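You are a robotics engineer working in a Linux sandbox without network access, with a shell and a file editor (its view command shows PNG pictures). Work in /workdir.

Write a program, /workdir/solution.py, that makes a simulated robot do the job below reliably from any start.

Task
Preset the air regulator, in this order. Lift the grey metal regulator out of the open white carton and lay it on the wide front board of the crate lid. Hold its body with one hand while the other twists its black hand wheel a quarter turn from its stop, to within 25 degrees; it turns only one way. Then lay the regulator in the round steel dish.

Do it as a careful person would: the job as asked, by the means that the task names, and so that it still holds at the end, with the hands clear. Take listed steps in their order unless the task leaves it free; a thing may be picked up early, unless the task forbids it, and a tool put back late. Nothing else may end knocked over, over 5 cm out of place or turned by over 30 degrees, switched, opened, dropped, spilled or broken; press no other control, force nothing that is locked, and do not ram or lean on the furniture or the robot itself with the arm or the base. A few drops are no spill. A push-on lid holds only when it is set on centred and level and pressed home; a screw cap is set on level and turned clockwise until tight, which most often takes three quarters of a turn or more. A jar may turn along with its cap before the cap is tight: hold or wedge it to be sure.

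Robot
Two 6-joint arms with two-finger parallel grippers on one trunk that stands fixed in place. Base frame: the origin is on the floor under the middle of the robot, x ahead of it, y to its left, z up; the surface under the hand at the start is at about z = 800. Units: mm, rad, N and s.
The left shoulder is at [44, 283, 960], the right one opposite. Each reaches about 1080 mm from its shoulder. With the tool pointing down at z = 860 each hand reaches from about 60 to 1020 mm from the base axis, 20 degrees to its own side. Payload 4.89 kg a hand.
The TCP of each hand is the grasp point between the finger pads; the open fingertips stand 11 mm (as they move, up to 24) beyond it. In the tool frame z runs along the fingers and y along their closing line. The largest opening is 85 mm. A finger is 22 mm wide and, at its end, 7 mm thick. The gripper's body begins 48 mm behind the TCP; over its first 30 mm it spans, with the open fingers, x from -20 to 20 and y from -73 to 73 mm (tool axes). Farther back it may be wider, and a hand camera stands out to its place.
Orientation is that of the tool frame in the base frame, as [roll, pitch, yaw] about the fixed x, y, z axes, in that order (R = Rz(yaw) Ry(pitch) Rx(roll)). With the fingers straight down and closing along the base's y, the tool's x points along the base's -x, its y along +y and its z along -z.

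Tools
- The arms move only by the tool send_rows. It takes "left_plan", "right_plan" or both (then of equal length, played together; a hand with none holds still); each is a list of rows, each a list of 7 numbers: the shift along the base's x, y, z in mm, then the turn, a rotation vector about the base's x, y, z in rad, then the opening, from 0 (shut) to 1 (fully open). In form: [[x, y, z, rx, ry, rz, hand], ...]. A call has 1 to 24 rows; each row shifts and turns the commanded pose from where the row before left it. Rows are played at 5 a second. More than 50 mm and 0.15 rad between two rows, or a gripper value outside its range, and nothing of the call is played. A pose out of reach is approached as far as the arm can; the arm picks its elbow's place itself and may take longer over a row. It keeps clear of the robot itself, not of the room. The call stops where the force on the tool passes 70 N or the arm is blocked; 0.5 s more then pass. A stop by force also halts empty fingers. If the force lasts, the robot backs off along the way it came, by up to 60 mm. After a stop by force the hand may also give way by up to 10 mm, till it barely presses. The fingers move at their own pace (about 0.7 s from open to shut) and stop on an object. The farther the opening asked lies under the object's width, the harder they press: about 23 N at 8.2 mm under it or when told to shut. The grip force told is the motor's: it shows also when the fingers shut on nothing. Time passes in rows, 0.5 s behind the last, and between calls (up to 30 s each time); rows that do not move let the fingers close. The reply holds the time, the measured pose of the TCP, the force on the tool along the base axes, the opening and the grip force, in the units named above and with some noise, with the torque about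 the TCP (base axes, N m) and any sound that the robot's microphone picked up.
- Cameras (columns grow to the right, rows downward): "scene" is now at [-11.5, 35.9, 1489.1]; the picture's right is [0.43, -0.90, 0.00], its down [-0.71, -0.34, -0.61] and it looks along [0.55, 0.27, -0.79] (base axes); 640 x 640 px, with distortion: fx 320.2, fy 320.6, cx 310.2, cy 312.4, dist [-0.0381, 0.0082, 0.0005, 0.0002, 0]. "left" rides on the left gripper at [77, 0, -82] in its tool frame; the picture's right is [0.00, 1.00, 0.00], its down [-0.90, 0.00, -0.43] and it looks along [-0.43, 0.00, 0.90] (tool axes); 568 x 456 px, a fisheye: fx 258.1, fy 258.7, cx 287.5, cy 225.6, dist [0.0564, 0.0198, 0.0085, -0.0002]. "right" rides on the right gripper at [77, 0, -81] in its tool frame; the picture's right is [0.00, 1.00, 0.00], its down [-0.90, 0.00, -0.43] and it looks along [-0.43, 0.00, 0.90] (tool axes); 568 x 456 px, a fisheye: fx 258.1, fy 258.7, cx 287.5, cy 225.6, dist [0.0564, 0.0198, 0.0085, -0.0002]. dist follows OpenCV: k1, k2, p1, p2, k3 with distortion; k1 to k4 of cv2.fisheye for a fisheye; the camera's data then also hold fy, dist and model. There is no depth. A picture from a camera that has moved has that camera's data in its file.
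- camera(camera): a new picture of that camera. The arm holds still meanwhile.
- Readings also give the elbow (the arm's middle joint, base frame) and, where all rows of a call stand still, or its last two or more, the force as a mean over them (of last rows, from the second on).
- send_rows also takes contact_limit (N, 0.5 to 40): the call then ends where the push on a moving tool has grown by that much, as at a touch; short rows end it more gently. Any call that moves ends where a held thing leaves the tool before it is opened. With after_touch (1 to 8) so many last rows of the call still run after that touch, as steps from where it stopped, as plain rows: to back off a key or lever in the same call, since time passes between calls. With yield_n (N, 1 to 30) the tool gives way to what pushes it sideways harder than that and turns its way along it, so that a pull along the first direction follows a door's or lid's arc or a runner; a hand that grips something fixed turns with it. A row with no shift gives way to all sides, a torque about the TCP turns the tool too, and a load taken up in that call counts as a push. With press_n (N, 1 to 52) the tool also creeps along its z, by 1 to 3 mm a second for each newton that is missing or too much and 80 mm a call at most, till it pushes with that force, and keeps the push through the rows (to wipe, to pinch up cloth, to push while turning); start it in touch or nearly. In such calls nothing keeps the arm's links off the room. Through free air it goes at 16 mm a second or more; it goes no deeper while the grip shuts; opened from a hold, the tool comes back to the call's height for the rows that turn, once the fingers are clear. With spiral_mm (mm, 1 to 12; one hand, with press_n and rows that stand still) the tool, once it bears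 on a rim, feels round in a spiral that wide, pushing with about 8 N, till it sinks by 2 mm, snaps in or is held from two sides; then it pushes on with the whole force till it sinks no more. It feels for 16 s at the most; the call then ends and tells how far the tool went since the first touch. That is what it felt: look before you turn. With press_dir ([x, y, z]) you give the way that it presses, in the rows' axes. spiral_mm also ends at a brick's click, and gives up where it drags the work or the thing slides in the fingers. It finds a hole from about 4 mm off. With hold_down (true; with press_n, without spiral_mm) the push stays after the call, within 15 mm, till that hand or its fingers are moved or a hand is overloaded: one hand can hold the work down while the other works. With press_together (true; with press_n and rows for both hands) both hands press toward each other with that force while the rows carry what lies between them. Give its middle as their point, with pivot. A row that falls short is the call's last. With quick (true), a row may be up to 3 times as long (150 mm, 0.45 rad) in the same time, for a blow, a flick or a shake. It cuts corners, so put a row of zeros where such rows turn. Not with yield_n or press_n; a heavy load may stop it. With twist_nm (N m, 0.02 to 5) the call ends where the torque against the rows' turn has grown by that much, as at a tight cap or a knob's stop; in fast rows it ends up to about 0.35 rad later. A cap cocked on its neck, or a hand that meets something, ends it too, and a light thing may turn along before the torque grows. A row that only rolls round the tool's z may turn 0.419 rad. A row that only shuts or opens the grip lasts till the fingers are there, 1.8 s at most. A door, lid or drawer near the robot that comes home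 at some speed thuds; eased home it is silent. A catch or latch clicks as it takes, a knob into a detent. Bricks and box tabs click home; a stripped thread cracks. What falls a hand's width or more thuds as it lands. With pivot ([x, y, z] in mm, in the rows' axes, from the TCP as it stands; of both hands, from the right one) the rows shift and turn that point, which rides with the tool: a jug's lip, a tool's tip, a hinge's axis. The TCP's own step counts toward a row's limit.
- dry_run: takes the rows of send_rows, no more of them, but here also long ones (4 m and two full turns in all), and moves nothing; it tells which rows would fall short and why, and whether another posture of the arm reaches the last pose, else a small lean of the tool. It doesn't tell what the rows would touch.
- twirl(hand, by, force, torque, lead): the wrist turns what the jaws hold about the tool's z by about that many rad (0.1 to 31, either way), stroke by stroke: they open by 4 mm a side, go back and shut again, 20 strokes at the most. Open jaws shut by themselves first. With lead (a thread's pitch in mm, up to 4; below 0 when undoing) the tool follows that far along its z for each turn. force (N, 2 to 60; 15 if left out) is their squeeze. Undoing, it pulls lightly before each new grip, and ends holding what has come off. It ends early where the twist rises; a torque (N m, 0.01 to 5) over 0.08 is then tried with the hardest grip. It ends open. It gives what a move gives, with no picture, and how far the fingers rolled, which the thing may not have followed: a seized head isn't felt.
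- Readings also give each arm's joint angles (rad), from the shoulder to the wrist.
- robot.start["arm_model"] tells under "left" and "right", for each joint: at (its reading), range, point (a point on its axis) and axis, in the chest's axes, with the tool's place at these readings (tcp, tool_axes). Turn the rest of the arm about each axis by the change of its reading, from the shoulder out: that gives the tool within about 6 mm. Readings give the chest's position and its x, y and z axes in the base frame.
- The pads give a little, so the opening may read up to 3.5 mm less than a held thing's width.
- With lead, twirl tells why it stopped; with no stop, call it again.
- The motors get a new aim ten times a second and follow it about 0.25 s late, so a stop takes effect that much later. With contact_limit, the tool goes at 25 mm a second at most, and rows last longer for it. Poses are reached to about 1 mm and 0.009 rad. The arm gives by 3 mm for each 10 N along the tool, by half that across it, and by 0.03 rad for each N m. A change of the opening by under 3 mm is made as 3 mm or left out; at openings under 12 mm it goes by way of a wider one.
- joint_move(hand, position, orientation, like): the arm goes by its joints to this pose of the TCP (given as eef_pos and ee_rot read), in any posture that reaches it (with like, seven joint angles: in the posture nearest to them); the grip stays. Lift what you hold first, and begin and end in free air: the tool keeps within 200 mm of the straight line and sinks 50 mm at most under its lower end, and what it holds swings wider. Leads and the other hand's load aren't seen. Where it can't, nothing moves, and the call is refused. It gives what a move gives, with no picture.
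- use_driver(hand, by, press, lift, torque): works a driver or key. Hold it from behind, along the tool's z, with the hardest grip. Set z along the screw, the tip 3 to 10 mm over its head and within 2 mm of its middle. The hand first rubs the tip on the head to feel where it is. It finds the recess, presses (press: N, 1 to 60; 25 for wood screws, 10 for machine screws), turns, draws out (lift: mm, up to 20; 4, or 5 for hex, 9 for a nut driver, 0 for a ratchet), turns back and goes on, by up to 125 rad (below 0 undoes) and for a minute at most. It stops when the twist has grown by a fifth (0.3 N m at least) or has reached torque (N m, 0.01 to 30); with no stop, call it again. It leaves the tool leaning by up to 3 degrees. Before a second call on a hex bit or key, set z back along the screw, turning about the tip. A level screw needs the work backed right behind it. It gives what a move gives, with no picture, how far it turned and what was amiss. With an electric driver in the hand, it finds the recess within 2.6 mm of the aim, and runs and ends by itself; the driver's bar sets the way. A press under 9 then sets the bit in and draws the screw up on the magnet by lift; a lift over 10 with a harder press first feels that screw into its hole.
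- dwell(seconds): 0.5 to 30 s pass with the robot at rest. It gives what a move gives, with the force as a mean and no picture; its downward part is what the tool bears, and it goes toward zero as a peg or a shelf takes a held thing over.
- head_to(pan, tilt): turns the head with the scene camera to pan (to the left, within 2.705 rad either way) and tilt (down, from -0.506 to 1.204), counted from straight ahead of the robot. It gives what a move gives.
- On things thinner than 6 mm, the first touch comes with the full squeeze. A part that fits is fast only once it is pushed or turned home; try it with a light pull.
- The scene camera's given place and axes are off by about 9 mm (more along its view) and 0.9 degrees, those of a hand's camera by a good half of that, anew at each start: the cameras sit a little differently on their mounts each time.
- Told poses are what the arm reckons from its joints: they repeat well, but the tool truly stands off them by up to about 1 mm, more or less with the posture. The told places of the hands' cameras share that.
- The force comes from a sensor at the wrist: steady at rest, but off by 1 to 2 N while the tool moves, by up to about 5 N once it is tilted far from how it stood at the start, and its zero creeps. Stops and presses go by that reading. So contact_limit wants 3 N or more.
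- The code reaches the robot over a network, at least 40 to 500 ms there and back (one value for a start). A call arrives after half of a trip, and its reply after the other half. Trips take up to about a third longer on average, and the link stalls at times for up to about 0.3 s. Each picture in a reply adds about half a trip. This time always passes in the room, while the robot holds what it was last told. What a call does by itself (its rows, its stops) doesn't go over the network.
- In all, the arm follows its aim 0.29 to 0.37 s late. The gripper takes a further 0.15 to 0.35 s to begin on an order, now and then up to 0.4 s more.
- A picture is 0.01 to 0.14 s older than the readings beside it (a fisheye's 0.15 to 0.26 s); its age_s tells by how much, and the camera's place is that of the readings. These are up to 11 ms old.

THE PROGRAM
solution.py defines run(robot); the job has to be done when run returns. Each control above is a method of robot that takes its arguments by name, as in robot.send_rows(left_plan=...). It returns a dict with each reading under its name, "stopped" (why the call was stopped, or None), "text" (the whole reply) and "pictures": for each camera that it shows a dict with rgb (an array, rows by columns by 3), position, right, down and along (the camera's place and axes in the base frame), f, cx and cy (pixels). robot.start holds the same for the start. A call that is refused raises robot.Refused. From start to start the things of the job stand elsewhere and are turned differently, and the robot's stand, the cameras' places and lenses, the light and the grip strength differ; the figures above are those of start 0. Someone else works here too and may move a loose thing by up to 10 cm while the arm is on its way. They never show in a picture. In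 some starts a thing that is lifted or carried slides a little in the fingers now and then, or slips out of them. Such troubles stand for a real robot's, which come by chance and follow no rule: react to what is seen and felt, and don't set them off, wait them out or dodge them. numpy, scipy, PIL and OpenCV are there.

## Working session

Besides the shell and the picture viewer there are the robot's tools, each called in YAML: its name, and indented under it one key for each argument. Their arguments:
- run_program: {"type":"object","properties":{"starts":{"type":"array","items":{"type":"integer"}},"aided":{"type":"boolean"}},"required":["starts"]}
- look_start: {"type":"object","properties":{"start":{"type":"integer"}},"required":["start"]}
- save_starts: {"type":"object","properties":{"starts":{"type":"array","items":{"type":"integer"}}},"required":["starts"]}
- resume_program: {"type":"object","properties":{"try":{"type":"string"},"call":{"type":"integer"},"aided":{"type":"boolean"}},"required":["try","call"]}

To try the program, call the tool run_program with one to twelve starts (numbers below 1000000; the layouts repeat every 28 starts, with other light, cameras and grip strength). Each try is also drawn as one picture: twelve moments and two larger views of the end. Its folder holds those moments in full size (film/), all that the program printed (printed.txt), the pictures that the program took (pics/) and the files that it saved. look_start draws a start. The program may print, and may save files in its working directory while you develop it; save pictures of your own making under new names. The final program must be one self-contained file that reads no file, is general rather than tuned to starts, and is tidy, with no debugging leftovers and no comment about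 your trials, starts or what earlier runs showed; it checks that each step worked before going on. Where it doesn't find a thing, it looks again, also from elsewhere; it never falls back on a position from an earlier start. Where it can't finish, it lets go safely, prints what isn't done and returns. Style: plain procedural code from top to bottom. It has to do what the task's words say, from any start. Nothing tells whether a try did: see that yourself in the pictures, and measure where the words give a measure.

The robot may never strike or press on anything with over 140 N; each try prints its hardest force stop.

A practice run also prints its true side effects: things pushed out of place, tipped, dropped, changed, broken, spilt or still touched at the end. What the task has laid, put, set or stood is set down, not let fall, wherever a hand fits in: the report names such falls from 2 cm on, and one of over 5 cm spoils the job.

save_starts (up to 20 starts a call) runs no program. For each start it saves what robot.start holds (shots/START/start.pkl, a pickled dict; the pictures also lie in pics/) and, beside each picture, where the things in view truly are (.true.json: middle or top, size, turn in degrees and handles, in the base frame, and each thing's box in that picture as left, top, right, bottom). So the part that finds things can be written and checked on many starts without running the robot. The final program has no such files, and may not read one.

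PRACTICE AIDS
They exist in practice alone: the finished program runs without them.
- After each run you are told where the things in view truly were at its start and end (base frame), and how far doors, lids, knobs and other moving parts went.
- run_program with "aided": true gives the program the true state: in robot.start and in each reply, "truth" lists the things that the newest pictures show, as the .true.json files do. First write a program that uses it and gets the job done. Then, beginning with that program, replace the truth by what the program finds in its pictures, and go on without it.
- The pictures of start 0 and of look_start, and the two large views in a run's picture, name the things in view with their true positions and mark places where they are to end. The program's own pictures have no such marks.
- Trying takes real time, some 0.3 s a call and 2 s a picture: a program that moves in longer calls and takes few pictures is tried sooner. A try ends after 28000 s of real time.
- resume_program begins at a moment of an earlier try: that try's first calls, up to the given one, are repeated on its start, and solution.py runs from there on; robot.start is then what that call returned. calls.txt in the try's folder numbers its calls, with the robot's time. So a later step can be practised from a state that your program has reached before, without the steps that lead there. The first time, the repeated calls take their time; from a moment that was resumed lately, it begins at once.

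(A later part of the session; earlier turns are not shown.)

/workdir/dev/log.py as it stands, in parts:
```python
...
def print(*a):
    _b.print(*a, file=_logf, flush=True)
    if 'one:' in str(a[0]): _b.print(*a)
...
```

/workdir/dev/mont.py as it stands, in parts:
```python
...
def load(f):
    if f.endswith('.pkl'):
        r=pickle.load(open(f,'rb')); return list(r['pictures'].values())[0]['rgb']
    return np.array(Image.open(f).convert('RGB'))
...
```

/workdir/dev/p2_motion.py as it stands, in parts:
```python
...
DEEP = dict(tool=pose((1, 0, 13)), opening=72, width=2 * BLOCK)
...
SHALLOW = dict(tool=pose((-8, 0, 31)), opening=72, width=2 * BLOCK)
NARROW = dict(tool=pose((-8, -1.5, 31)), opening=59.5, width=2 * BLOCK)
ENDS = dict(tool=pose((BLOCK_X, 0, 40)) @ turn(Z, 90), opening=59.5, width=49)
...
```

run_program:
  starts: [9,3,10,14,15,18,19,11]
  aided: true

```text
start 9: the program ran to its end; ended at 217 s after 141 calls; force stops 0; side effects: none; picture: runs/013_start9/film.png
truly, at the start (base frame, mm): air regulator middle [901.0, 191.0, 828.0], turned -88.0 degrees; front lid board top [465.0, 20.0, 817.0], turned -90.0 degrees; regulator hand wheel middle [904.0, 96.0, 828.0], turned to -0.0 degrees (shut 0.0, open 2160.0); parts dish top [393.0, -285.0, 831.0], turned 100.0 degrees; steel parts dish middle [393.0, -285.0, 838.0], turned 100.0 degrees; 53 mm O-ring middle [666.0, -167.0, 804.0], turned -90.0 degrees; 45 mm O-ring middle [674.0, -154.0, 808.0], turned -90.0 degrees; flat flange gasket middle [666.0, -165.0, 801.0], turned -90.0 degrees; 9 x 16 x 3.5 mm stem seal middle [672.0, -159.0, 803.0], turned -90.0 degrees; o-ring bag middle [695.0, -165.0, 804.0]; 8 x 20 x 6 mm valve seat middle [655.0, 212.0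, 804.0], turned -90.0 degrees; chevron seal set middle [672.0, 158.0, 814.0], turned -90.0 degrees; small o-ring bag middle [720.0, -165.0, 802.0]; grey wiper ring middle [685.0, 252.0, 805.0], turned -90.0 degrees; rubber valve cup middle [685.0, 212.0, 806.0], turned -90.0 degrees; 28 x 50 x 5 mm rod seal middle [678.0, -53.0, 804.0], turned -90.0 degrees
truly, at the end (base frame, mm): air regulator middle [394.0, -289.0, 859.0], turned -91.0 degrees; front lid board top [465.0, 20.0, 817.0], turned -90.0 degrees; regulator hand wheel middle [392.0, -384.0, 865.0], turned to 87.8 degrees (shut 0.0, open 2160.0); regulator adjusting screw middle [392.0, -364.0, 863.0], slid to 0.3 (shut 0.0, open 8.0); steel parts dish middle [393.0, -285.0, 838.0], turned 100.0 degrees; 32 mm O-ring middle [690.0, 470.0, 802.0], turned -90.0 degrees; 32 mm O-ring middle [725.0, 445.0, 802.0], turned -90.0 degrees; open poly bag middle [732.0, 458.0, 801.0]; grey wiper ring middle [685.0, 252.0, 805.0], turned -90.0 degrees; 8 x 20 x 6 mm valve seat middle [655.0, 212.0, 804.0], turned -90.0 degrees; grey guide bush middle [710.0, 252.0, 808.0], turned -55.0 degrees; small bush bag middle [708.0, 253.0, 803.0]; 53 mm O-ring middle [666.0, -167.0, 804.0], turned -90.0 degrees; rubber valve cup middle [685.0, 212.0, 806.0], turned -90.0 degrees; flat flange gasket middle [666.0, -165.0, 801.0], turned -90.0 degrees; 9 x 16 x 3.5 mm stem seal middle [672.0, -159.0, 803.0], turned -90.0 degrees
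truly, parts that move: regulator hand wheel turns from 0 (shut) to 2160 (open) degrees: -0 at the start, -0 to 87.9 on the way, 87.8 at the end; carton lid turns from 0 (shut) to 150 (open) degrees: 150 at the start, 149.9 to 150 on the way, 150 at the end; regulator adjusting screw slides from 0 (shut) to 8 (open) mm: -0 at the start, -0 to 0.3 on the way, 0.3 at the end
Done: the regulator is preset and lies in the dish.

start 3: the program ran to its end; ended at 219 s after 132 calls; force stops 0; side effects: none; picture: runs/013_start3/film.png
truly, at the start (base frame, mm): air regulator middle [951.0, 191.0, 828.0], turned -88.0 degrees; front lid board top [515.0, 20.0, 817.0], turned -90.0 degrees; regulator hand wheel middle [954.0, 96.0, 828.0], turned to -0.0 degrees (shut 0.0, open 2160.0); parts dish top [509.0, -262.0, 831.0], turned -44.0 degrees; steel parts dish middle [509.0, -262.0, 838.0], turned -44.0 degrees; 53 mm O-ring middle [716.0, -167.0, 804.0], turned -90.0 degrees; adjustable spanner middle [740.0, -440.0, 808.0], turned -65.0 degrees; flat flange gasket middle [716.0, -165.0, 801.0], turned -90.0 degrees; 45 mm O-ring middle [724.0, -154.0, 808.0], turned -90.0 degrees; 9 x 16 x 3.5 mm stem seal middle [722.0, -159.0, 803.0], turned -90.0 degrees; o-ring bag middle [745.0, -165.0, 804.0]; small o-ring bag middle [770.0, -165.0, 802.0]; steel hex nipple middle [832.0, -169.0, 810.0], turned 88.0 degrees; 8 x 20 x 6 mm valve seat middle [705.0, 212.0, 804.0], turned -90.0 degrees; chevron seal set middle [722.0, 158.0, 814.0], turned -90.0 degrees; thermal switch middle [705.0, 127.0, 804.0], turned -88.0 degrees
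truly, at the end (base frame, mm): air regulator middle [508.0, -266.0, 859.0], turned -90.0 degrees; front lid board top [515.0, 20.0, 817.0], turned -90.0 degrees; regulator hand wheel middle [508.0, -360.0, 864.0], turned to 90.3 degrees (shut 0.0, open 2160.0); parts dish top [509.0, -262.0, 831.0], turned -44.0 degrees; regulator adjusting screw middle [508.0, -341.0, 863.0], slid to 0.3 (shut 0.0, open 8.0); steel parts dish middle [509.0, -262.0, 838.0], turned -44.0 degrees; 53 mm O-ring middle [716.0, -167.0, 804.0], turned -90.0 degrees; flat flange gasket middle [716.0, -165.0, 801.0], turned -90.0 degrees; 45 mm O-ring middle [724.0, -154.0, 808.0], turned -90.0 degrees; 9 x 16 x 3.5 mm stem seal middle [722.0, -159.0, 803.0], turned -90.0 degrees; o-ring bag middle [745.0, -165.0, 804.0]; 14 mm O-ring middle [764.0, -180.0, 802.0], turned -90.0 degrees; 14 mm O-ring middle [764.0, -165.0, 802.0], turned -90.0 degrees; small o-ring bag middle [770.0, -165.0, 802.0]; 14 mm O-ring middle [777.0, -173.0, 803.0], turned -90.0 degrees; 32 mm O-ring middle [740.0, 470.0, 802.0], turned -90.0 degrees
truly, parts that move: regulator hand wheel turns from 0 (shut) to 2160 (open) degrees: -0 at the start, -0 to 90.6 on the way, 90.3 at the end; carton lid turns from 0 (shut) to 150 (open) degrees: 150 at the start, 150 to 150 on the way, 150 at the end; regulator adjusting screw slides from 0 (shut) to 8 (open) mm: -0 at the start, -0 to 0.3 on the way, 0.3 at the end
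Done: the regulator is preset and lies in the dish.

start 10: the program ran to its end; ended at 214 s after 132 calls; force stops 0; side effects: none; picture: runs/013_start10/film.png
truly, at the start (base frame, mm): air regulator middle [851.0, 241.0, 828.0], turned -88.0 degrees; front lid board top [415.0, 70.0, 817.0], turned -90.0 degrees; regulator hand wheel middle [854.0, 146.0, 828.0], turned to -0.0 degrees (shut 0.0, open 2160.0); parts dish top [419.0, -369.0, 831.0], turned -172.0 degrees; chevron seal set middle [622.0, 208.0, 814.0], turned -90.0 degrees; chevron seal set middle [648.0, 169.0, 821.0], turned 122.0 degrees; thermal switch middle [605.0, 177.0, 804.0], turned -88.0 degrees; dark red port plug middle [622.0, 208.0, 806.0], turned -90.0 degrees; chevron seal set middle [668.0, 208.0, 814.0], turned -90.0 degrees; oval rubber gasket cap middle [623.0, 137.0, 805.0], turned -56.0 degrees; 8 x 20 x 6 mm valve seat middle [605.0, 262.0, 804.0], turned -90.0 degrees; chevron seal set middle [678.0, 132.0, 822.0], turned 135.0 degrees; rubber valve cup middle [635.0, 262.0, 806.0], turned -90.0 degrees; big parts bag middle [682.0, 173.0, 811.0]; 64 mm O-ring middle [621.0, 77.0, 817.0], turned -90.0 degrees; small cup bag middle [646.0, 263.0, 804.0]
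truly, at the end (base frame, mm): air regulator middle [418.0, -374.0, 859.0], turned -89.0 degrees; front lid board top [415.0, 70.0, 817.0], turned -90.0 degrees; regulator hand wheel middle [420.0, -469.0, 865.0], turned to 88.1 degrees (shut 0.0, open 2160.0); regulator adjusting screw middle [419.0, -449.0, 863.0], slid to 0.3 (shut 0.0, open 8.0); steel parts dish middle [419.0, -369.0, 838.0], turned -172.0 degrees; grey wiper ring middle [635.0, 302.0, 805.0], turned -90.0 degrees; 8 x 20 x 6 mm valve seat middle [605.0, 262.0, 804.0], turned -90.0 degrees; 32 mm O-ring middle [640.0, 520.0, 802.0], turned -90.0 degrees; grey guide bush middle [660.0, 302.0, 808.0], turned -55.0 degrees; small bush bag middle [658.0, 303.0, 803.0]; rubber valve cup middle [635.0, 262.0, 806.0], turned -90.0 degrees; 32 mm O-ring middle [675.0, 495.0, 802.0], turned -90.0 degrees; small cup bag middle [646.0, 263.0, 804.0]; valve parts bag middle [663.0, 281.0, 805.0]; open poly bag middle [682.0, 508.0, 801.0]; adjustable spanner middle [640.0, -390.0, 808.0], turned -65.0 degrees
truly, parts that move: regulator hand wheel turns from 0 (shut) to 2160 (open) degrees: -0 at the start, -0 to 88.2 on the way, 88.1 at the end; carton lid turns from 0 (shut) to 150 (open) degrees: 150 at the start, 150 to 150 on the way, 150 at the end; regulator adjusting screw slides from 0 (shut) to 8 (open) mm: -0 at the start, -0 to 0.3 on the way, 0.3 at the end
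Done: the regulator is preset and lies in the dish.

start 14: the program ran to its end; ended at 366 s after 197 calls; force stops 0; side effects: regulator was dropped, not set down; air regulator was let fall 6 cm into its place; picture: runs/013_start14/film.png
truly, at the start (base frame, mm): air regulator middle [901.0, 241.0, 828.0], turned -88.0 degrees; front lid board top [465.0, 70.0, 817.0], turned -90.0 degrees; regulator hand wheel middle [904.0, 146.0, 828.0], turned to -0.0 degrees (shut 0.0, open 2160.0); parts dish top [412.0, -163.0, 831.0], turned -172.0 degrees; chevron seal set middle [672.0, 208.0, 814.0], turned -90.0 degrees; 8 x 20 x 6 mm valve seat middle [655.0, 262.0, 804.0], turned -90.0 degrees; chevron seal set middle [698.0, 169.0, 821.0], turned 122.0 degrees; thermal switch middle [655.0, 177.0, 804.0], turned -88.0 degrees; rubber valve cup middle [685.0, 262.0, 806.0], turned -90.0 degrees; steel parts dish middle [412.0, -163.0, 838.0], turned -172.0 degrees; small cup bag middle [696.0, 263.0, 804.0]; chevron seal set middle [718.0, 208.0, 814.0], turned -90.0 degrees; grey wiper ring middle [685.0, 302.0, 805.0], turned -90.0 degrees; 53 mm O-ring middle [666.0, -117.0, 804.0], turned -90.0 degrees; 45 mm O-ring middle [674.0, -104.0, 808.0], turned -90.0 degrees; oval rubber gasket cap middle [673.0, 137.0, 805.0], turned -56.0 degrees
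truly, at the end (base frame, mm): air regulator middle [411.0, -166.0, 861.0], turned -72.0 degrees; front lid board top [465.0, 70.0, 817.0], turned -90.0 degrees; regulator hand wheel middle [441.0, -256.0, 864.0], turned to 91.1 degrees (shut 0.0, open 2160.0); parts dish top [404.0, -165.0, 831.0], turned 174.0 degrees; regulator adjusting screw middle [435.0, -237.0, 863.0], slid to 0.3 (shut 0.0, open 8.0); steel parts dish middle [404.0, -165.0, 838.0], turned 174.0 degrees; adjustable spanner middle [690.0, -390.0, 808.0], turned -65.0 degrees; 53 mm O-ring middle [666.0, -117.0, 804.0], turned -90.0 degrees; flat flange gasket middle [666.0, -115.0, 801.0], turned -90.0 degrees; 45 mm O-ring middle [674.0, -104.0, 808.0], turned -90.0 degrees; 9 x 16 x 3.5 mm stem seal middle [672.0, -109.0, 803.0], turned -90.0 degrees; o-ring bag middle [695.0, -115.0, 804.0]; 14 mm O-ring middle [714.0, -130.0, 802.0], turned -90.0 degrees; 14 mm O-ring middle [714.0, -115.0, 802.0], turned -90.0 degrees; 28 x 50 x 5 mm rod seal middle [678.0, -3.0, 804.0], turned -90.0 degrees; small o-ring bag middle [720.0, -115.0, 802.0]
truly, parts that move: regulator hand wheel turns from 0 (shut) to 2160 (open) degrees: -0 at the start, -0 to 91.2 on the way, 91.1 at the end; carton lid turns from 0 (shut) to 150 (open) degrees: 150 at the start, 150 to 150 on the way, 150 at the end; regulator adjusting screw slides from 0 (shut) to 8 (open) mm: -0 at the start, -0 to 0.3 on the way, 0.3 at the end
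Not done: the regulator is not in the dish

start 15: the program ran to its end; ended at 219 s after 123 calls; force stops 0; side effects: none; picture: runs/013_start15/film.png
truly, at the start (base frame, mm): air regulator middle [851.0, 191.0, 828.0], turned -88.0 degrees; front lid board top [415.0, 20.0, 817.0], turned -90.0 degrees; regulator hand wheel middle [854.0, 96.0, 828.0], turned to -0.0 degrees (shut 0.0, open 2160.0); parts dish top [426.0, -136.0, 831.0], turned 111.0 degrees; 45 mm O-ring middle [624.0, -154.0, 808.0], turned -90.0 degrees; o-ring bag middle [645.0, -165.0, 804.0]; 53 mm O-ring middle [616.0, -167.0, 804.0], turned -90.0 degrees; 9 x 16 x 3.5 mm stem seal middle [622.0, -159.0, 803.0], turned -90.0 degrees; flat flange gasket middle [616.0, -165.0, 801.0], turned -90.0 degrees; 14 mm O-ring middle [677.0, -173.0, 803.0], turned -90.0 degrees; small o-ring bag middle [670.0, -165.0, 802.0]; steel hex nipple middle [732.0, -169.0, 810.0], turned 88.0 degrees; push-in elbow middle [739.0, -117.0, 812.0], turned 177.0 degrees; 46 mm O-ring middle [649.0, -51.0, 815.0], turned -91.0 degrees; 28 x 50 x 7 mm rod seal middle [646.0, -57.0, 810.0], turned -90.0 degrees; rod seal bag middle [646.0, -63.0, 805.0]
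truly, at the end (base frame, mm): air regulator middle [426.0, -145.0, 861.0], turned -90.0 degrees; front lid board top [415.0, 20.0, 817.0], turned -90.0 degrees; regulator hand wheel middle [425.0, -240.0, 864.0], turned to 87.7 degrees (shut 0.0, open 2160.0); parts dish top [426.0, -141.0, 831.0], turned 105.0 degrees; regulator adjusting screw middle [425.0, -221.0, 863.0], slid to 0.3 (shut 0.0, open 8.0); steel parts dish middle [426.0, -141.0, 838.0], turned 105.0 degrees; adjustable spanner middle [640.0, -440.0, 808.0], turned -65.0 degrees; 53 mm O-ring middle [616.0, -167.0, 804.0], turned -90.0 degrees; flat flange gasket middle [616.0, -165.0, 801.0], turned -90.0 degrees; 45 mm O-ring middle [624.0, -154.0, 808.0], turned -90.0 degrees; 9 x 16 x 3.5 mm stem seal middle [622.0, -159.0, 803.0], turned -90.0 degrees; o-ring bag middle [645.0, -165.0, 804.0]; 28 x 50 x 5 mm rod seal middle [628.0, -53.0, 804.0], turned -90.0 degrees; 14 mm O-ring middle [664.0, -180.0, 802.0], turned -90.0 degrees; 14 mm O-ring middle [664.0, -165.0, 802.0], turned -90.0 degrees; grey rubber washer middle [634.0, -55.0, 801.0], turned -90.0 degrees
truly, parts that move: regulator hand wheel turns from 0 (shut) to 2160 (open) degrees: -0 at the start, -0 to 87.9 on the way, 87.7 at the end; carton lid turns from 0 (shut) to 150 (open) degrees: 150 at the start, 150 to 150 on the way, 150 at the end; regulator adjusting screw slides from 0 (shut) to 8 (open) mm: -0 at the start, -0 to 0.3 on the way, 0.3 at the end
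Done: the regulator is preset and lies in the dish.

start 18: the program ran to its end; ended at 159 s after 90 calls; force stops 0; side effects: none; picture: runs/013_start18/film.png
truly, at the start (base frame, mm): air regulator middle [901.0, 191.0, 828.0], turned -88.0 degrees; front lid board top [465.0, 20.0, 817.0], turned -90.0 degrees; regulator hand wheel middle [904.0, 96.0, 828.0], turned to -0.0 degrees (shut 0.0, open 2160.0); parts dish top [436.0, -338.0, 831.0], turned 156.0 degrees; 8 x 20 x 6 mm valve seat middle [655.0, 212.0, 804.0], turned -90.0 degrees; steel parts dish middle [436.0, -338.0, 838.0], turned 156.0 degrees; chevron seal set middle [672.0, 158.0, 814.0], turned -90.0 degrees; rubber valve cup middle [685.0, 212.0, 806.0], turned -90.0 degrees; thermal switch middle [655.0, 127.0, 804.0], turned -88.0 degrees; adjustable spanner middle [690.0, -440.0, 808.0], turned -65.0 degrees; grey wiper ring middle [685.0, 252.0, 805.0], turned -90.0 degrees; small cup bag middle [696.0, 213.0, 804.0]; chevron seal set middle [698.0, 119.0, 821.0], turned 122.0 degrees; 53 mm O-ring middle [666.0, -167.0, 804.0], turned -90.0 degrees; grey guide bush middle [710.0, 252.0, 808.0], turned -55.0 degrees; 45 mm O-ring middle [674.0, -154.0, 808.0], turned -90.0 degrees
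truly, at the end (base frame, mm): air regulator middle [435.0, -344.0, 859.0], turned -90.0 degrees; front lid board top [465.0, 20.0, 817.0], turned -90.0 degrees; regulator hand wheel middle [435.0, -439.0, 865.0], turned to 88.2 degrees (shut 0.0, open 2160.0); regulator adjusting screw middle [435.0, -420.0, 864.0], slid to 0.3 (shut 0.0, open 8.0); steel parts dish middle [436.0, -338.0, 838.0], turned 156.0 degrees; 32 mm O-ring middle [690.0, 470.0, 802.0], turned -90.0 degrees; 32 mm O-ring middle [725.0, 445.0, 802.0], turned -90.0 degrees; open poly bag middle [732.0, 458.0, 801.0]; grey wiper ring middle [685.0, 252.0, 805.0], turned -90.0 degrees; 53 mm O-ring middle [666.0, -167.0, 804.0], turned -90.0 degrees; flat flange gasket middle [666.0, -165.0, 801.0], turned -90.0 degrees; 8 x 20 x 6 mm valve seat middle [655.0, 212.0, 804.0], turned -90.0 degrees; 9 x 16 x 3.5 mm stem seal middle [672.0, -159.0, 803.0], turned -90.0 degrees; 45 mm O-ring middle [674.0, -154.0, 808.0], turned -90.0 degrees; grey guide bush middle [710.0, 252.0, 808.0], turned -55.0 degrees; small bush bag middle [708.0, 253.0, 803.0]
truly, parts that move: regulator hand wheel turns from 0 (shut) to 2160 (open) degrees: -0 at the start, -0 to 88.3 on the way, 88.2 at the end; carton lid turns from 0 (shut) to 150 (open) degrees: 150 at the start, 150 to 150 on the way, 150 at the end; regulator adjusting screw slides from 0 (shut) to 8 (open) mm: -0 at the start, -0 to 0.3 on the way, 0.3 at the end
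Done: the regulator is preset and lies in the dish.

start 19: the program ran to its end; ended at 161 s after 99 calls; force stops 0; side effects: none; picture: runs/013_start19/film.png
truly, at the start (base frame, mm): air regulator middle [901.0, 242.0, 828.0], turned -88.0 degrees; front lid board top [465.0, 70.0, 817.0], turned -90.0 degrees; regulator hand wheel middle [904.0, 147.0, 828.0], turned to -0.0 degrees (shut 0.0, open 2160.0); parts dish top [490.0, -197.0, 831.0], turned -10.0 degrees; 8 x 20 x 6 mm valve seat middle [655.0, 262.0, 804.0], turned -90.0 degrees; chevron seal set middle [672.0, 208.0, 814.0], turned -90.0 degrees; rubber valve cup middle [685.0, 262.0, 806.0], turned -90.0 degrees; grey wiper ring middle [685.0, 302.0, 805.0], turned -90.0 degrees; thermal switch middle [655.0, 178.0, 804.0], turned -88.0 degrees; small cup bag middle [696.0, 263.0, 804.0]; chevron seal set middle [698.0, 169.0, 821.0], turned 122.0 degrees; grey guide bush middle [710.0, 302.0, 808.0], turned -55.0 degrees; chevron seal set middle [718.0, 208.0, 814.0], turned -90.0 degrees; valve parts bag middle [713.0, 281.0, 805.0]; steel parts dish middle [490.0, -197.0, 838.0], turned -10.0 degrees; small bush bag middle [708.0, 303.0, 803.0]
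truly, at the end (base frame, mm): air regulator middle [489.0, -200.0, 859.0], turned -90.0 degrees; front lid board top [465.0, 70.0, 817.0], turned -90.0 degrees; regulator hand wheel middle [489.0, -295.0, 864.0], turned to 90.3 degrees (shut 0.0, open 2160.0); parts dish top [490.0, -197.0, 831.0], turned -10.0 degrees; regulator adjusting screw middle [489.0, -276.0, 863.0], slid to 0.3 (shut 0.0, open 8.0); steel parts dish middle [490.0, -197.0, 838.0], turned -10.0 degrees; 53 mm O-ring middle [666.0, -117.0, 804.0], turned -90.0 degrees; flat flange gasket middle [666.0, -115.0, 801.0], turned -90.0 degrees; 45 mm O-ring middle [674.0, -104.0, 808.0], turned -90.0 degrees; 9 x 16 x 3.5 mm stem seal middle [672.0, -109.0, 803.0], turned -90.0 degrees; o-ring bag middle [695.0, -115.0, 804.0]; 14 mm O-ring middle [714.0, -130.0, 802.0], turned -90.0 degrees; 14 mm O-ring middle [714.0, -115.0, 802.0], turned -90.0 degrees; small o-ring bag middle [720.0, -115.0, 802.0]; 32 mm O-ring middle [690.0, 520.0, 802.0], turned -90.0 degrees; 14 mm O-ring middle [727.0, -123.0, 803.0], turned -90.0 degrees
truly, parts that move: regulator hand wheel turns from 0 (shut) to 2160 (open) degrees: -0 at the start, -0 to 90.3 on the way, 90.3 at the end; carton lid turns from 0 (shut) to 150 (open) degrees: 150 at the start, 150 to 150 on the way, 150 at the end; regulator adjusting screw slides from 0 (shut) to 8 (open) mm: -0 at the start, -0 to 0.3 on the way, 0.3 at the end
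Done: the regulator is preset and lies in the dish.

start 11: the program ran to its end; ended at 246 s after 139 calls; force stops 0; side effects: none; picture: runs/013_start11/film.png
truly, at the start (base frame, mm): air regulator middle [951.0, 141.0, 828.0], turned -88.0 degrees; front lid board top [515.0, -30.0, 817.0], turned -90.0 degrees; regulator hand wheel middle [954.0, 46.0, 828.0], turned to -0.0 degrees (shut 0.0, open 2160.0); parts dish top [488.0, -396.0, 831.0], turned -104.0 degrees; steel parts dish middle [488.0, -396.0, 838.0], turned -104.0 degrees; 8 x 20 x 6 mm valve seat middle [705.0, 162.0, 804.0], turned -90.0 degrees; grey wiper ring middle [735.0, 202.0, 805.0], turned -90.0 degrees; chevron seal set middle [722.0, 108.0, 814.0], turned -90.0 degrees; rubber valve cup middle [735.0, 162.0, 806.0], turned -90.0 degrees; thermal switch middle [705.0, 77.0, 804.0], turned -88.0 degrees; small cup bag middle [746.0, 163.0, 804.0]; grey guide bush middle [760.0, 202.0, 808.0], turned -55.0 degrees; small bush bag middle [758.0, 203.0, 803.0]; valve parts bag middle [763.0, 180.0, 805.0]; chevron seal set middle [748.0, 69.0, 821.0], turned 122.0 degrees; chevron seal set middle [768.0, 108.0, 814.0], turned -90.0 degrees
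truly, at the end (base frame, mm): air regulator middle [488.0, -399.0, 859.0], turned -90.0 degrees; front lid board top [515.0, -30.0, 817.0], turned -90.0 degrees; regulator hand wheel middle [488.0, -493.0, 864.0], turned to 89.2 degrees (shut 0.0, open 2160.0); parts dish top [488.0, -396.0, 831.0], turned -104.0 degrees; regulator adjusting screw middle [488.0, -474.0, 863.0], slid to 0.3 (shut 0.0, open 8.0); steel parts dish middle [488.0, -396.0, 838.0], turned -104.0 degrees; 32 mm O-ring middle [740.0, 420.0, 802.0], turned -90.0 degrees; 53 mm O-ring middle [716.0, -217.0, 804.0], turned -90.0 degrees; flat flange gasket middle [716.0, -215.0, 801.0], turned -90.0 degrees; 9 x 16 x 3.5 mm stem seal middle [722.0, -209.0, 803.0], turned -90.0 degrees; 45 mm O-ring middle [724.0, -204.0, 808.0], turned -90.0 degrees; adjustable spanner middle [740.0, -490.0, 808.0], turned -65.0 degrees; o-ring bag middle [744.0, -215.0, 804.0]; 32 mm O-ring middle [775.0, 395.0, 802.0], turned -90.0 degrees; open poly bag middle [782.0, 408.0, 801.0]; 14 mm O-ring middle [764.0, -230.0, 802.0], turned -90.0 degrees
truly, parts that move: regulator hand wheel turns from 0 (shut) to 2160 (open) degrees: -0 at the start, -0 to 89.3 on the way, 89.2 at the end; carton lid turns from 0 (shut) to 150 (open) degrees: 150 at the start, 150 to 150 on the way, 150 at the end; regulator adjusting screw slides from 0 (shut) to 8 (open) mm: -0 at the start, -0 to 0.3 on the way, 0.3 at the end
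Done: the regulator is preset and lies in the dish.
```

```bash
cd /workdir; sed -n '/INJECT/,$p' runs/013_start14/log.txt | cut -c1-220
```

```text
INJECT dish (0, 0)
#194 p29 bring_to_dish: FAILED
#197 p29 let_go: done
#197 p29 lay_in_dish: FAILED
Not done: the regulator is not in the dish
```

```bash
cd /workdir; for s in 9 3 10; do echo == $s; sed -n '/INJECT/,/check_hold/p' runs/013_start$s/log.txt | cut -c1-190; done
```

```text
== 9
INJECT carton (-10, 0, 30, 0, 0)
#22 p04 let_go: done
#25 p05 see_regulator: 0.82/0.79 n7 [889. 189. 828.] h271 p-0 r-0 err [ 2.6 -0.2 -0.  -0.   0.   0.1] wheel 0
#28 p06 see_regulator: 0.78/0.74 n2 [889. 190. 828.] h271 p0 r-0 err [ 2.2 -0.   0.  -0.  -0.  -0.1] wheel 0
   #30 t=40.4 left STOP row 6 (left hand): the force on the tool changed by as much [886.9, 197.5, 886.8] F [0.2, -0.2, 2.7] T [0.01, 0.05, 0.0] w 59.7 []
   #32 t=42.7 left STOP row 5 (left hand): the force on the tool changed by as much [890.4, 198.4, 885.6] F [-0.1, 0.0, 0.0] T [0.01, -0.01, -0.01] w 59.3 []
   #34 t=45.7 left STOP row 8 (left hand): the force on the tool changed by as much [892.2, 197.5, 871.2] F [-0.3, -0.1, -0.2] T [0.04, -0.04, 0.0] w 59.3 []
   #36 t=48.1 left STOP row 5 (left hand): the force on the tool changed by as much [894.4, 197.6, 872.8] F [-0.3, 0.2, 1.7] T [-0.03, 0.0, 0.01] w 59.7 []
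#36 p06 descend: FAILED
#38 p06 grip: NARROW FAILED
#41 p07 see_regulator: 0.82/0.81 n2 [888. 189. 828.] h271 p-0 r-0 err [ 2.6  0.3 -0.  -0.   0.  -0.3] wheel 0
#44 p08 see_regulator: 0.69/0.69 n2 [888. 191. 828.] h271 p0 r0 err [ 0.9  0.4 -0.   0.  -0.  -0.3] wheel 0
#47 p08 set_fingers: left w 48.8 F [-0.8, 0.3, 3.0]
#47 p08 grip: ENDS
   #52 t=69.0 left STOP row 8 (left hand): the force on the tool changed by as much [900.4, 207.6, 868.2] F [-0.3, 0.2, -1.9] T [-0.01, -0.07, 0.03] w 48.8 []
#58 p09 see_regulator: 0.81/0.74 n7 [901. 188. 828.] h272 p-0 r-0 err [ 2.8  0.1 -0.  -0.   0.  -0.2] wheel 0
#61 p10 see_regulator: 0.85/0.80 n2 [901. 189. 828.] h271 p0 r-0 err [ 2.3  0.1  0.  -0.  -0.  -0.4] wheel 0
#64 p10 set_fingers: left w 52.1 F [-0.2, -0.2, 3.1]
#64 p10 grip: NARROW
#68 p11 check_hold: 0.88 [452.  90. 919.] h270 p-1 r-0 err [ 1.8 -0.6  1.4 -0.   0.5 -0.2] wheel 0 slid [-0.9 -0.6  1.3 -0.3  0.7  0.4]
== 3
INJECT carton (14, 8, 45, 4, 0)
#22 p04 let_go: done
#25 p05 see_regulator: 0.84/0.84 n7 [967. 197. 828.] h272 p-0 r0 err [-0.6 -0.4 -0.   0.   0.   0.4] wheel 1
#28 p06 see_regulator: 0.77/0.75 n2 [967. 196. 828.] h272 p0 r-0 err [-0.1  0.3  0.  -0.  -0.   0. ] wheel 1
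   #30 t=45.9 left STOP row 5 (left hand): the force on the tool changed by as much [966.1, 204.8, 894.8] F [-1.5, -0.7, 2.7] T [-0.01, -0.03, -0.02] w 59.2 []
   #32 t=48.7 left STOP row 5 (left hand): the force on the tool changed by as much [963.1, 203.7, 893.9] F [-1.4, -0.2, 1.9] T [0.02, -0.03, 0.02] w 59.2 []
   #34 t=51.6 left STOP row 6 (left hand): the force on the tool changed by as much [960.6, 204.0, 889.3] F [-1.5, 0.8, 1.6] T [-0.03, 0.02, -0.01] w 59.2 []
   #36 t=54.4 left STOP row 6 (left hand): the force on the tool changed by as much [959.1, 203.6, 889.4] F [-0.9, -1.0, 2.9] T [0.0, -0.06, -0.04] w 59.2 []
#36 p06 descend: FAILED
#38 p06 grip: NARROW FAILED
#41 p07 see_regulator: 0.81/0.79 n2 [967. 196. 828.] h272 p-0 r0 err [-0.4  0.1 -0.   0.   0.   0.4] wheel 1
#44 p08 see_regulator: 0.74/0.74 n2 [967. 198. 828.] h272 p-0 r0 err [-1.8  0.2 -0.   0.   0.   0.6] wheel 1
#47 p08 set_fingers: left w 49.2 F [0.0, 0.1, 0.7]
#47 p08 grip: ENDS
   #52 t=77.4 left STOP row 8 (left hand): the force on the tool changed by as much [948.8, 209.3, 868.0] F [0.2, 0.2, -2.1] T [0.04, 0.02, 0.01] w 49.2 []
#58 p09 see_regulator: 0.75/0.74 n7 [950. 192. 828.] h271 p-0 r0 err [-0.1  0.2 -0.   0.   0.  -0.3] wheel 1
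#61 p10 see_regulator: 0.69/0.65 n2 [951. 193. 828.] h271 p0 r-0 err [-0.5  0.7  0.  -0.  -0.  -0.3] wheel 1
#64 p10 set_fingers: left w 52.5 F [-0.2, 0.3, 0.5]
#64 p10 grip: NARROW
#68 p11 check_hold: 0.81 [503.  90. 920.] h270 p-1 r-0 err [ 0.5  1.   0.9 -0.5  0.6 -0.1] wheel 1 slid [ 0.9 -0.2  0.6 -0.7  0.6  0.4]
== 10
INJECT carton (-14, -10, 75, -6, 0)
#22 p04 let_go: done
#25 p05 see_regulator: 0.81/0.75 n7 [833. 233. 828.] h266 p-0 r-0 err [-0.6 -0.7 -0.  -0.   0.  -0. ] wheel -0
#28 p06 see_regulator: 0.60/0.59 n2 [833. 232. 828.] h266 p-0 r0 err [-0.1 -1.  -0.   0.   0.   0.1] wheel -0
   #30 t=44.4 left STOP row 5 (left hand): the force on the tool changed by as much [832.1, 240.7, 893.1] F [-0.3, -0.4, 2.1] T [0.06, 0.02, -0.02] w 59.5 []
   #32 t=46.8 left STOP row 5 (left hand): the force on the tool changed by as much [834.1, 240.4, 893.5] F [0.4, 0.5, 2.3] T [-0.09, 0.06, -0.01] w 59.5 []
   #34 t=49.2 left STOP row 5 (left hand): the force on the tool changed by as much [837.0, 239.9, 892.4] F [0.0, 0.0, 0.7] T [-0.01, -0.03, 0.0] w 59.3 []
   #36 t=51.8 left STOP row 6 (left hand): the force on the tool changed by as much [840.6, 239.9, 887.7] F [-0.6, 0.1, 0.4] T [0.0, -0.08, -0.01] w 59.3 []
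#36 p06 descend: FAILED
#38 p06 grip: NARROW FAILED
#41 p07 see_regulator: 0.85/0.77 n2 [833. 233. 828.] h265 p-0 r-0 err [-0.9 -0.8 -0.  -0.   0.  -0.2] wheel 0
#44 p08 see_regulator: 0.49/0.48 n8 [834. 233. 828.] h265 p-0 r-0 err [-0.6 -0.2  0.  -0.   0.  -0.3] wheel 0
#47 p08 set_fingers: left w 48.7 F [-0.4, 0.1, 0.2]
#47 p08 grip: ENDS
   #52 t=75.6 left STOP row 9 (left hand): the force on the tool changed by as much [848.4, 258.5, 868.7] F [-0.1, 0.3, -2.6] T [-0.01, 0.01, 0.0] w 48.7 []
#58 p09 see_regulator: 0.81/0.77 n7 [848. 241. 828.] h271 p-0 r-0 err [-1.4 -1.6 -0.  -0.   0.   0. ] wheel 0
#61 p10 see_regulator: 0.65/0.65 n2 [849. 242. 828.] h272 p-0 r-0 err [-1.9 -1.4 -0.  -0.   0.   0.1] wheel 0
#64 p10 set_fingers: left w 52.1 F [-0.5, -0.1, 2.8]
#64 p10 grip: NARROW
#68 p11 check_hold: 0.92 [403.  89. 920.] h270 p-1 r0 err [-0.1 -1.4 -0.2  0.   0.4  0.3] wheel 0 slid [ 1.1 -0.8  0.3 -0.   0.8  0.2]
```

```bash
cd /workdir; sed -n '/twist_wheel/,$p' runs/013_start14/log.txt | cut -c1-200; tail -25 runs/013_start14/calls.txt | tr '\n' ';'
```

```text
#105 p16 twist_wheel: turned 89.7
#113 p17 see_regulator: 0.79/0.67 n2 [453. 136. 843.] h270 p-0 r-0 err [-1.1  0.5 -0.  -0.   0.  -0.5] wheel 88
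#116 p18 see_regulator: 0.68/0.63 n2 [453. 136. 843.] h270 p-0 r0 err [-1.4  1.3 -0.   0.   0.  -0.6] wheel 88
#119 p18 set_fingers: left w 52.1 F [0.5, 0.1, 0.5]
#119 p18 grip: DEEP
   #120 t=210.6 left STOP row 4 (left hand): the held thing left the tool; the comman [452.8, 134.5, 893.9] F [0.1, 0.0, -0.3] T [0.01, 0.01, 0.0] w 5.6 []
#120 p18 carry: FAILED
#120 p18 bring_to_dish: FAILED
#123 p18 let_go: done
#126 p19 see_regulator: 0.78/0.67 n8 [453. 137. 843.] h270 p-0 r-0 err [-0.9  0.  -0.  -0.   0.  -0.1] wheel 88
#129 p20 see_regulator: 0.68/0.67 n2 [454. 138. 843.] h270 p0 r0 err [-1.6  0.7 -0.   0.  -0.  -0.1] wheel 88
#132 p20 set_fingers: left w 52.1 F [0.4, -0.2, 0.0]
#132 p20 grip: DEEP
   #135 t=237.4 left STOP row 1 (left hand): the held thing left the tool; the comman [440.0, 31.9, 896.4] F [0.4, 0.3, -0.3] T [-0.02, 0.06, -0.01] w 0.0 []
#135 p20 carry: FAILED
#135 p20 bring_to_dish: FAILED
#138 p20 let_go: done
#141 p21 see_regulator: 0.60/0.60 n8 [452.  18. 843.] h262 p0 r-0 err [-0.4 -0.4 -0.  -0.  -0.  -0.4] wheel 88
#144 p22 see_regulator: 0.71/0.71 n2 [452.  19. 843.] h263 p-0 r0 err [-1.1 -0.  -0.   0.   0.  -0.3] wheel 88
#147 p22 set_fingers: left w 52.1 F [1.3, -0.1, 0.5]
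#147 p22 grip: DEEP
   #149 t=263.5 left STOP row 5 (left hand): the held thing left the tool; the comman [430.1, -87.8, 936.8] F [0.1, -0.9, 0.5] T [0.15, 0.03, 0.0] w 0.0 []
#149 p22 carry: FAILED
#149 p22 bring_to_dish: FAILED
#152 p22 let_go: done
#155 p23 see_regulator: 0.55/0.00 n8 [495. -49. 834.] h222 p10 r6 err [ -8.6   4.6 -15.9   6.2  -0.   -0.9] wheel 89
#158 p24 see_regulator: 0.72/0.14 n2 [488. -48. 848.] h223 p12 r5 err [-1.1 -0.2 -2.6  5.2 -1.3 -0.1] wheel 89
#161 p25 see_regulator: 0.69/0.00 n2 [488. -50. 850.] h223 p8 r-2 err [ 0.7  1.2 -0.9 -2.   1.7  0.2] wheel 89
#164 p25 set_fingers: left w 52.1 F [1.0, -0.8, 0.6]
#164 p25 grip: DEEP
   #165 t=295.1 left STOP row 6 (left hand): the held thing left the tool; the comman [490.2, -49.6, 937.6] F [0.6, -0.9, 0.3] T [0.15, 0.07, -0.03] w 25.2 []
#165 p25 carry: FAILED
#165 p25 bring_to_dish: FAILED
#168 p25 let_go: done
#171 p26 see_regulator: 0.78/0.30 n8 [518. -88. 851.] h195 p14 r-2 err [-1.4 -0.5  0.3 -2.2 -3.2 -1.2] wheel 76
#174 p27 see_regulator: 0.66/0.00 n2 [517. -90. 852.] h196 p11 r-0 err [ 0.4  1.   0.6 -0.1 -0.9  0. ] wheel 76
#177 p27 set_fingers: left w 52.1 F [0.1, -0.4, 0.1]
#177 p27 grip: DEEP
   #178 t=325.3 left STOP row 6 (left hand): the held thing left the tool; the comman [518.3, -89.5, 937.7] F [0.4, -0.7, -0.3] T [0.12, 0.06, -0.01] w 16.4 []
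#178 p27 carry: FAILED
#178 p27 bring_to_dish: FAILED
#181 p27 let_go: done
#184 p28 see_regulator: 0.83/0.10 n8 [490. -63. 848.] h244 p11 r-4 err [-1.5 -0.2 -2.4 -4.4 -1.1 -0.2] wheel 91
#188 p29 see_regulator: 0.64/0.00 n2 [491. -66. 854.] h244 p12 r-4 err [ 1.8  1.3  2.3 -3.8 -1.7 -0.6] wheel 91
#191 p29 set_fingers: left w 52.1 F [0.4, -0.6, 1.0]
#191 p29 grip: DEEP
INJECT dish (0, 0)
#194 p29 bring_to_dish: FAILED
#197 p29 let_go: done
#197 p29 lay_in_dish: FAILED
Not done: the regulator is not in the dish
173 314.9 s dwell;174 315.2 s camera;175 316.7 s send_rows;176 320.5 s send_rows;177 322.9 s send_rows;178 325.3 s send_rows;179 327.1 s dwell;180 328.9 s send_rows;181 330.6 s send_rows;182 334.8 s send_rows;183 336.1 s dwell;184 336.3 s camera;185 344.0 s send_rows;186 345.2 s send_rows;187 346.4 s dwell;188 346.7 s camera;189 348.3 s send_rows;190 351.7 s send_rows;191 354.1 s send_rows;192 356.3 s send_rows;193 358.2 s send_rows;194 360.5 s send_rows;195 362.3 s dwell;196 363.6 s send_rows;197 365.4 s send_rows;
```

```bash
cd /workdir; sed -n '1,/twist_wheel/p' runs/013_start14/log.txt | cut -c1-200; python3 - <<'E'
import pickle,glob
for d in sorted(glob.glob('/workdir/runs/01[0-3]_start*')):
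    o=[]
    for f in sorted(glob.glob(d+'/p*.pkl')):
        st=pickle.load(open(f,'rb'))['state']
        for h in('left','right'):
            if 44<st[h+'_width']<56 and st[h+'_gripper_force']>5: o.append('%s%.0f'%(h[0],st[h+'_gripper_force']))
    L=open(d+'/log.txt').read()
    print(d[-11:],*o,'| slips',L.count('left the tool'),'lifts',L.count('grip: DEEP\n')+L.count('grip: NARROW\n')+L.count('grip: SHALLOW\n')+L.count('grip: ENDS\n'))
E
```

```text
#3 p01 find_board: 453 true [465.0, 70.0, 817.0]
#3 p01 fit_dish: 0.91 [ 409. -166.  859.] err [-3.1 -3.1  0. ]
#6 p02 fit_dish: 0.88 [ 414. -163.  859.] err [ 1.7 -0.3  0. ]
#10 p03 see_regulator: 0.77/0.73 n7 [901. 242. 828.] h271 p-0 r-0 err [-1.   0.4 -0.  -0.   0.  -0.7] wheel -0
#13 p04 see_regulator: 0.81/0.79 n2 [902. 242. 828.] h271 p-0 r-0 err [-1.4  0.9 -0.  -0.   0.  -0.7] wheel -0
#16 p04 set_fingers: left w 52.1 F [1.0, 2.3, 3.5]
#16 p04 grip: NARROW
   #17 t=30.9 left STOP row 7 (left hand): the held thing left the tool; the comman [899.5, 250.2, 944.4] F [-0.2, -0.2, -0.2] T [0.03, -0.03, -0.01] w 8.4 []
#17 p04 carry: FAILED
#20 p04 let_go: done
#23 p05 see_regulator: 0.81/0.71 n7 [909. 253. 828.] h270 p-0 r-0 err [-0.4  0.4 -0.  -0.   0.  -0.5] wheel 2
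#26 p06 see_regulator: 0.78/0.76 n2 [910. 254. 828.] h270 p0 r-0 err [-0.9  1.2  0.  -0.  -0.  -0.8] wheel 2
   #28 t=48.6 left STOP row 5 (left hand): the force on the tool changed by as much [909.0, 261.9, 894.8] F [-0.9, -0.6, 2.0] T [0.1, 0.07, 0.03] w 59.8 []
   #30 t=51.5 left STOP row 5 (left hand): the force on the tool changed by as much [911.4, 262.1, 895.8] F [-1.3, 0.0, 1.0] T [0.0, 0.0, 0.02] w 59.8 []
   #32 t=54.5 left STOP row 5 (left hand): the force on the tool changed by as much [908.6, 261.7, 893.0] F [-1.7, 0.0, -0.5] T [-0.02, -0.01, 0.02] w 59.8 []
   #34 t=57.6 left STOP row 6 (left hand): the force on the tool changed by as much [906.1, 262.0, 890.4] F [-0.5, -0.5, 1.1] T [0.11, 0.05, 0.01] w 59.8 []
#34 p06 descend: FAILED
#36 p06 grip: NARROW FAILED
#39 p07 see_regulator: 0.77/0.68 n2 [911. 254. 828.] h269 p-0 r-0 err [-0.7  0.  -0.  -0.   0.  -0.3] wheel 2
#42 p08 see_regulator: 0.77/0.77 n2 [910. 253. 828.] h270 p-0 r0 err [ 0.3 -1.  -0.   0.   0.   0.2] wheel 2
#45 p08 set_fingers: left w 48.6 F [0.4, -0.1, 1.2]
#45 p08 grip: ENDS
   #50 t=83.3 left STOP row 8 (left hand): the force on the tool changed by as much [899.9, 259.2, 867.5] F [0.7, 0.0, -1.6] T [0.04, 0.08, 0.02] w 48.6 []
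#56 p09 see_regulator: 0.78/0.72 n7 [903. 243. 828.] h271 p-0 r-0 err [-0.9 -0.2 -0.  -0.   0.  -0.4] wheel 2
#59 p10 see_regulator: 0.77/0.76 n2 [903. 243. 828.] h271 p-0 r-0 err [-1.   0.2 -0.  -0.   0.  -0.4] wheel 2
#62 p10 set_fingers: left w 52.1 F [0.1, -0.5, 0.7]
#62 p10 grip: NARROW
#66 p11 check_hold: 0.95 [454. 135. 920.] h270 p-1 r-0 err [-1.1  1.2  1.3 -0.3  0.9 -0.7] wheel 2 slid [ 0.8  0.6  0.3 -0.4  0.8 -0. ]
   #69 t=119.5 left STOP row 8 (left hand): the force on the tool changed by as much [452.6, 144.4, 874.1] F [0.3, -0.4, -1.4] T [0.13, 0.13, 0.0] w 52.1 []
#75 p12 see_regulator: 0.79/0.68 n2 [453. 136. 843.] h270 p-0 r0 err [-1.  -0.3 -0.   0.   0.  -0.1] wheel 2
#78 p13 see_regulator: 0.42/0.00 n7 None
#78 p13 hover_over: FAILED
#78 p13 grip: HOLDING FAILED
#81 p14 see_regulator: 0.78/0.66 n2 [453. 136. 843.] h270 p-0 r-0 err [-1.1 -0.1 -0.  -0.   0.  -0.2] wheel 2
#84 p15 see_regulator: 0.73/0.73 n2 [453. 136. 843.] h270 p-0 r0 err [-1.2  0.4 -0.   0.   0.  -0.1] wheel 2
#87 p15 set_fingers: left w 52.1 F [0.4, -0.5, 0.9]
#87 p15 grip: HOLDING
#90 p16 fit_regulator: 0.84 [454. 136. 844.] h270 p0 r0 err [-0.5  1.6  1.4  0.1 -0.3 -0.4] wheel 2
#93 p16 set_fingers: right w 40.9 F [0.1, 1.5, 0.7]
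#97 p16 set_fingers: right w 40.2 F [-0.3, 0.6, 0.5]
#101 p16 set_fingers: right w 40.2 F [0.5, 0.1, 1.0]
#105 p16 twist_wheel: turned 89.7
010_start13 l30 l30 l30 r30 | slips 0 lifts 3
/010_start4 l38 l38 r38 | slips 1 lifts 3
/010_start7 l44 l44 l43 l44 | slips 2 lifts 5
/010_start8 l27 l26 r27 r27 r27 | slips 1 lifts 3
/011_start1 l30 l30 r30 | slips 0 lifts 2
011_start12 l31 l31 r31 | slips 1 lifts 3
011_start16 l20 l21 l21 | slips 0 lifts 2
011_start17 l27 l27 l27 r26 | slips 1 lifts 4
/011_start2 l33 l33 l32 l33 r32 | slips 0 lifts 3
/011_start5 l40 l40 l40 | slips 0 lifts 2
/011_start6 l40 l41 r41 | slips 1 lifts 3
/011_start8 l26 l27 r27 | slips 1 lifts 3
012_start12 l32 l32 r31 | slips 0 lifts 2
013_start10 l38 l38 r38 | slips 0 lifts 4
013_start11 l38 l38 l38 r38 | slips 0 lifts 4
013_start14 l39 l40 | slips 6 lifts 9
013_start15 l21 l21 l21 | slips 2 lifts 5
013_start18 l37 l36 r36 r37 r36 | slips 0 lifts 2
013_start19 l24 l24 r24 | slips 0 lifts 3
/013_start3 l42 l42 r43 | slips 0 lifts 4
/013_start9 l33 l33 r33 | slips 0 lifts 4
```

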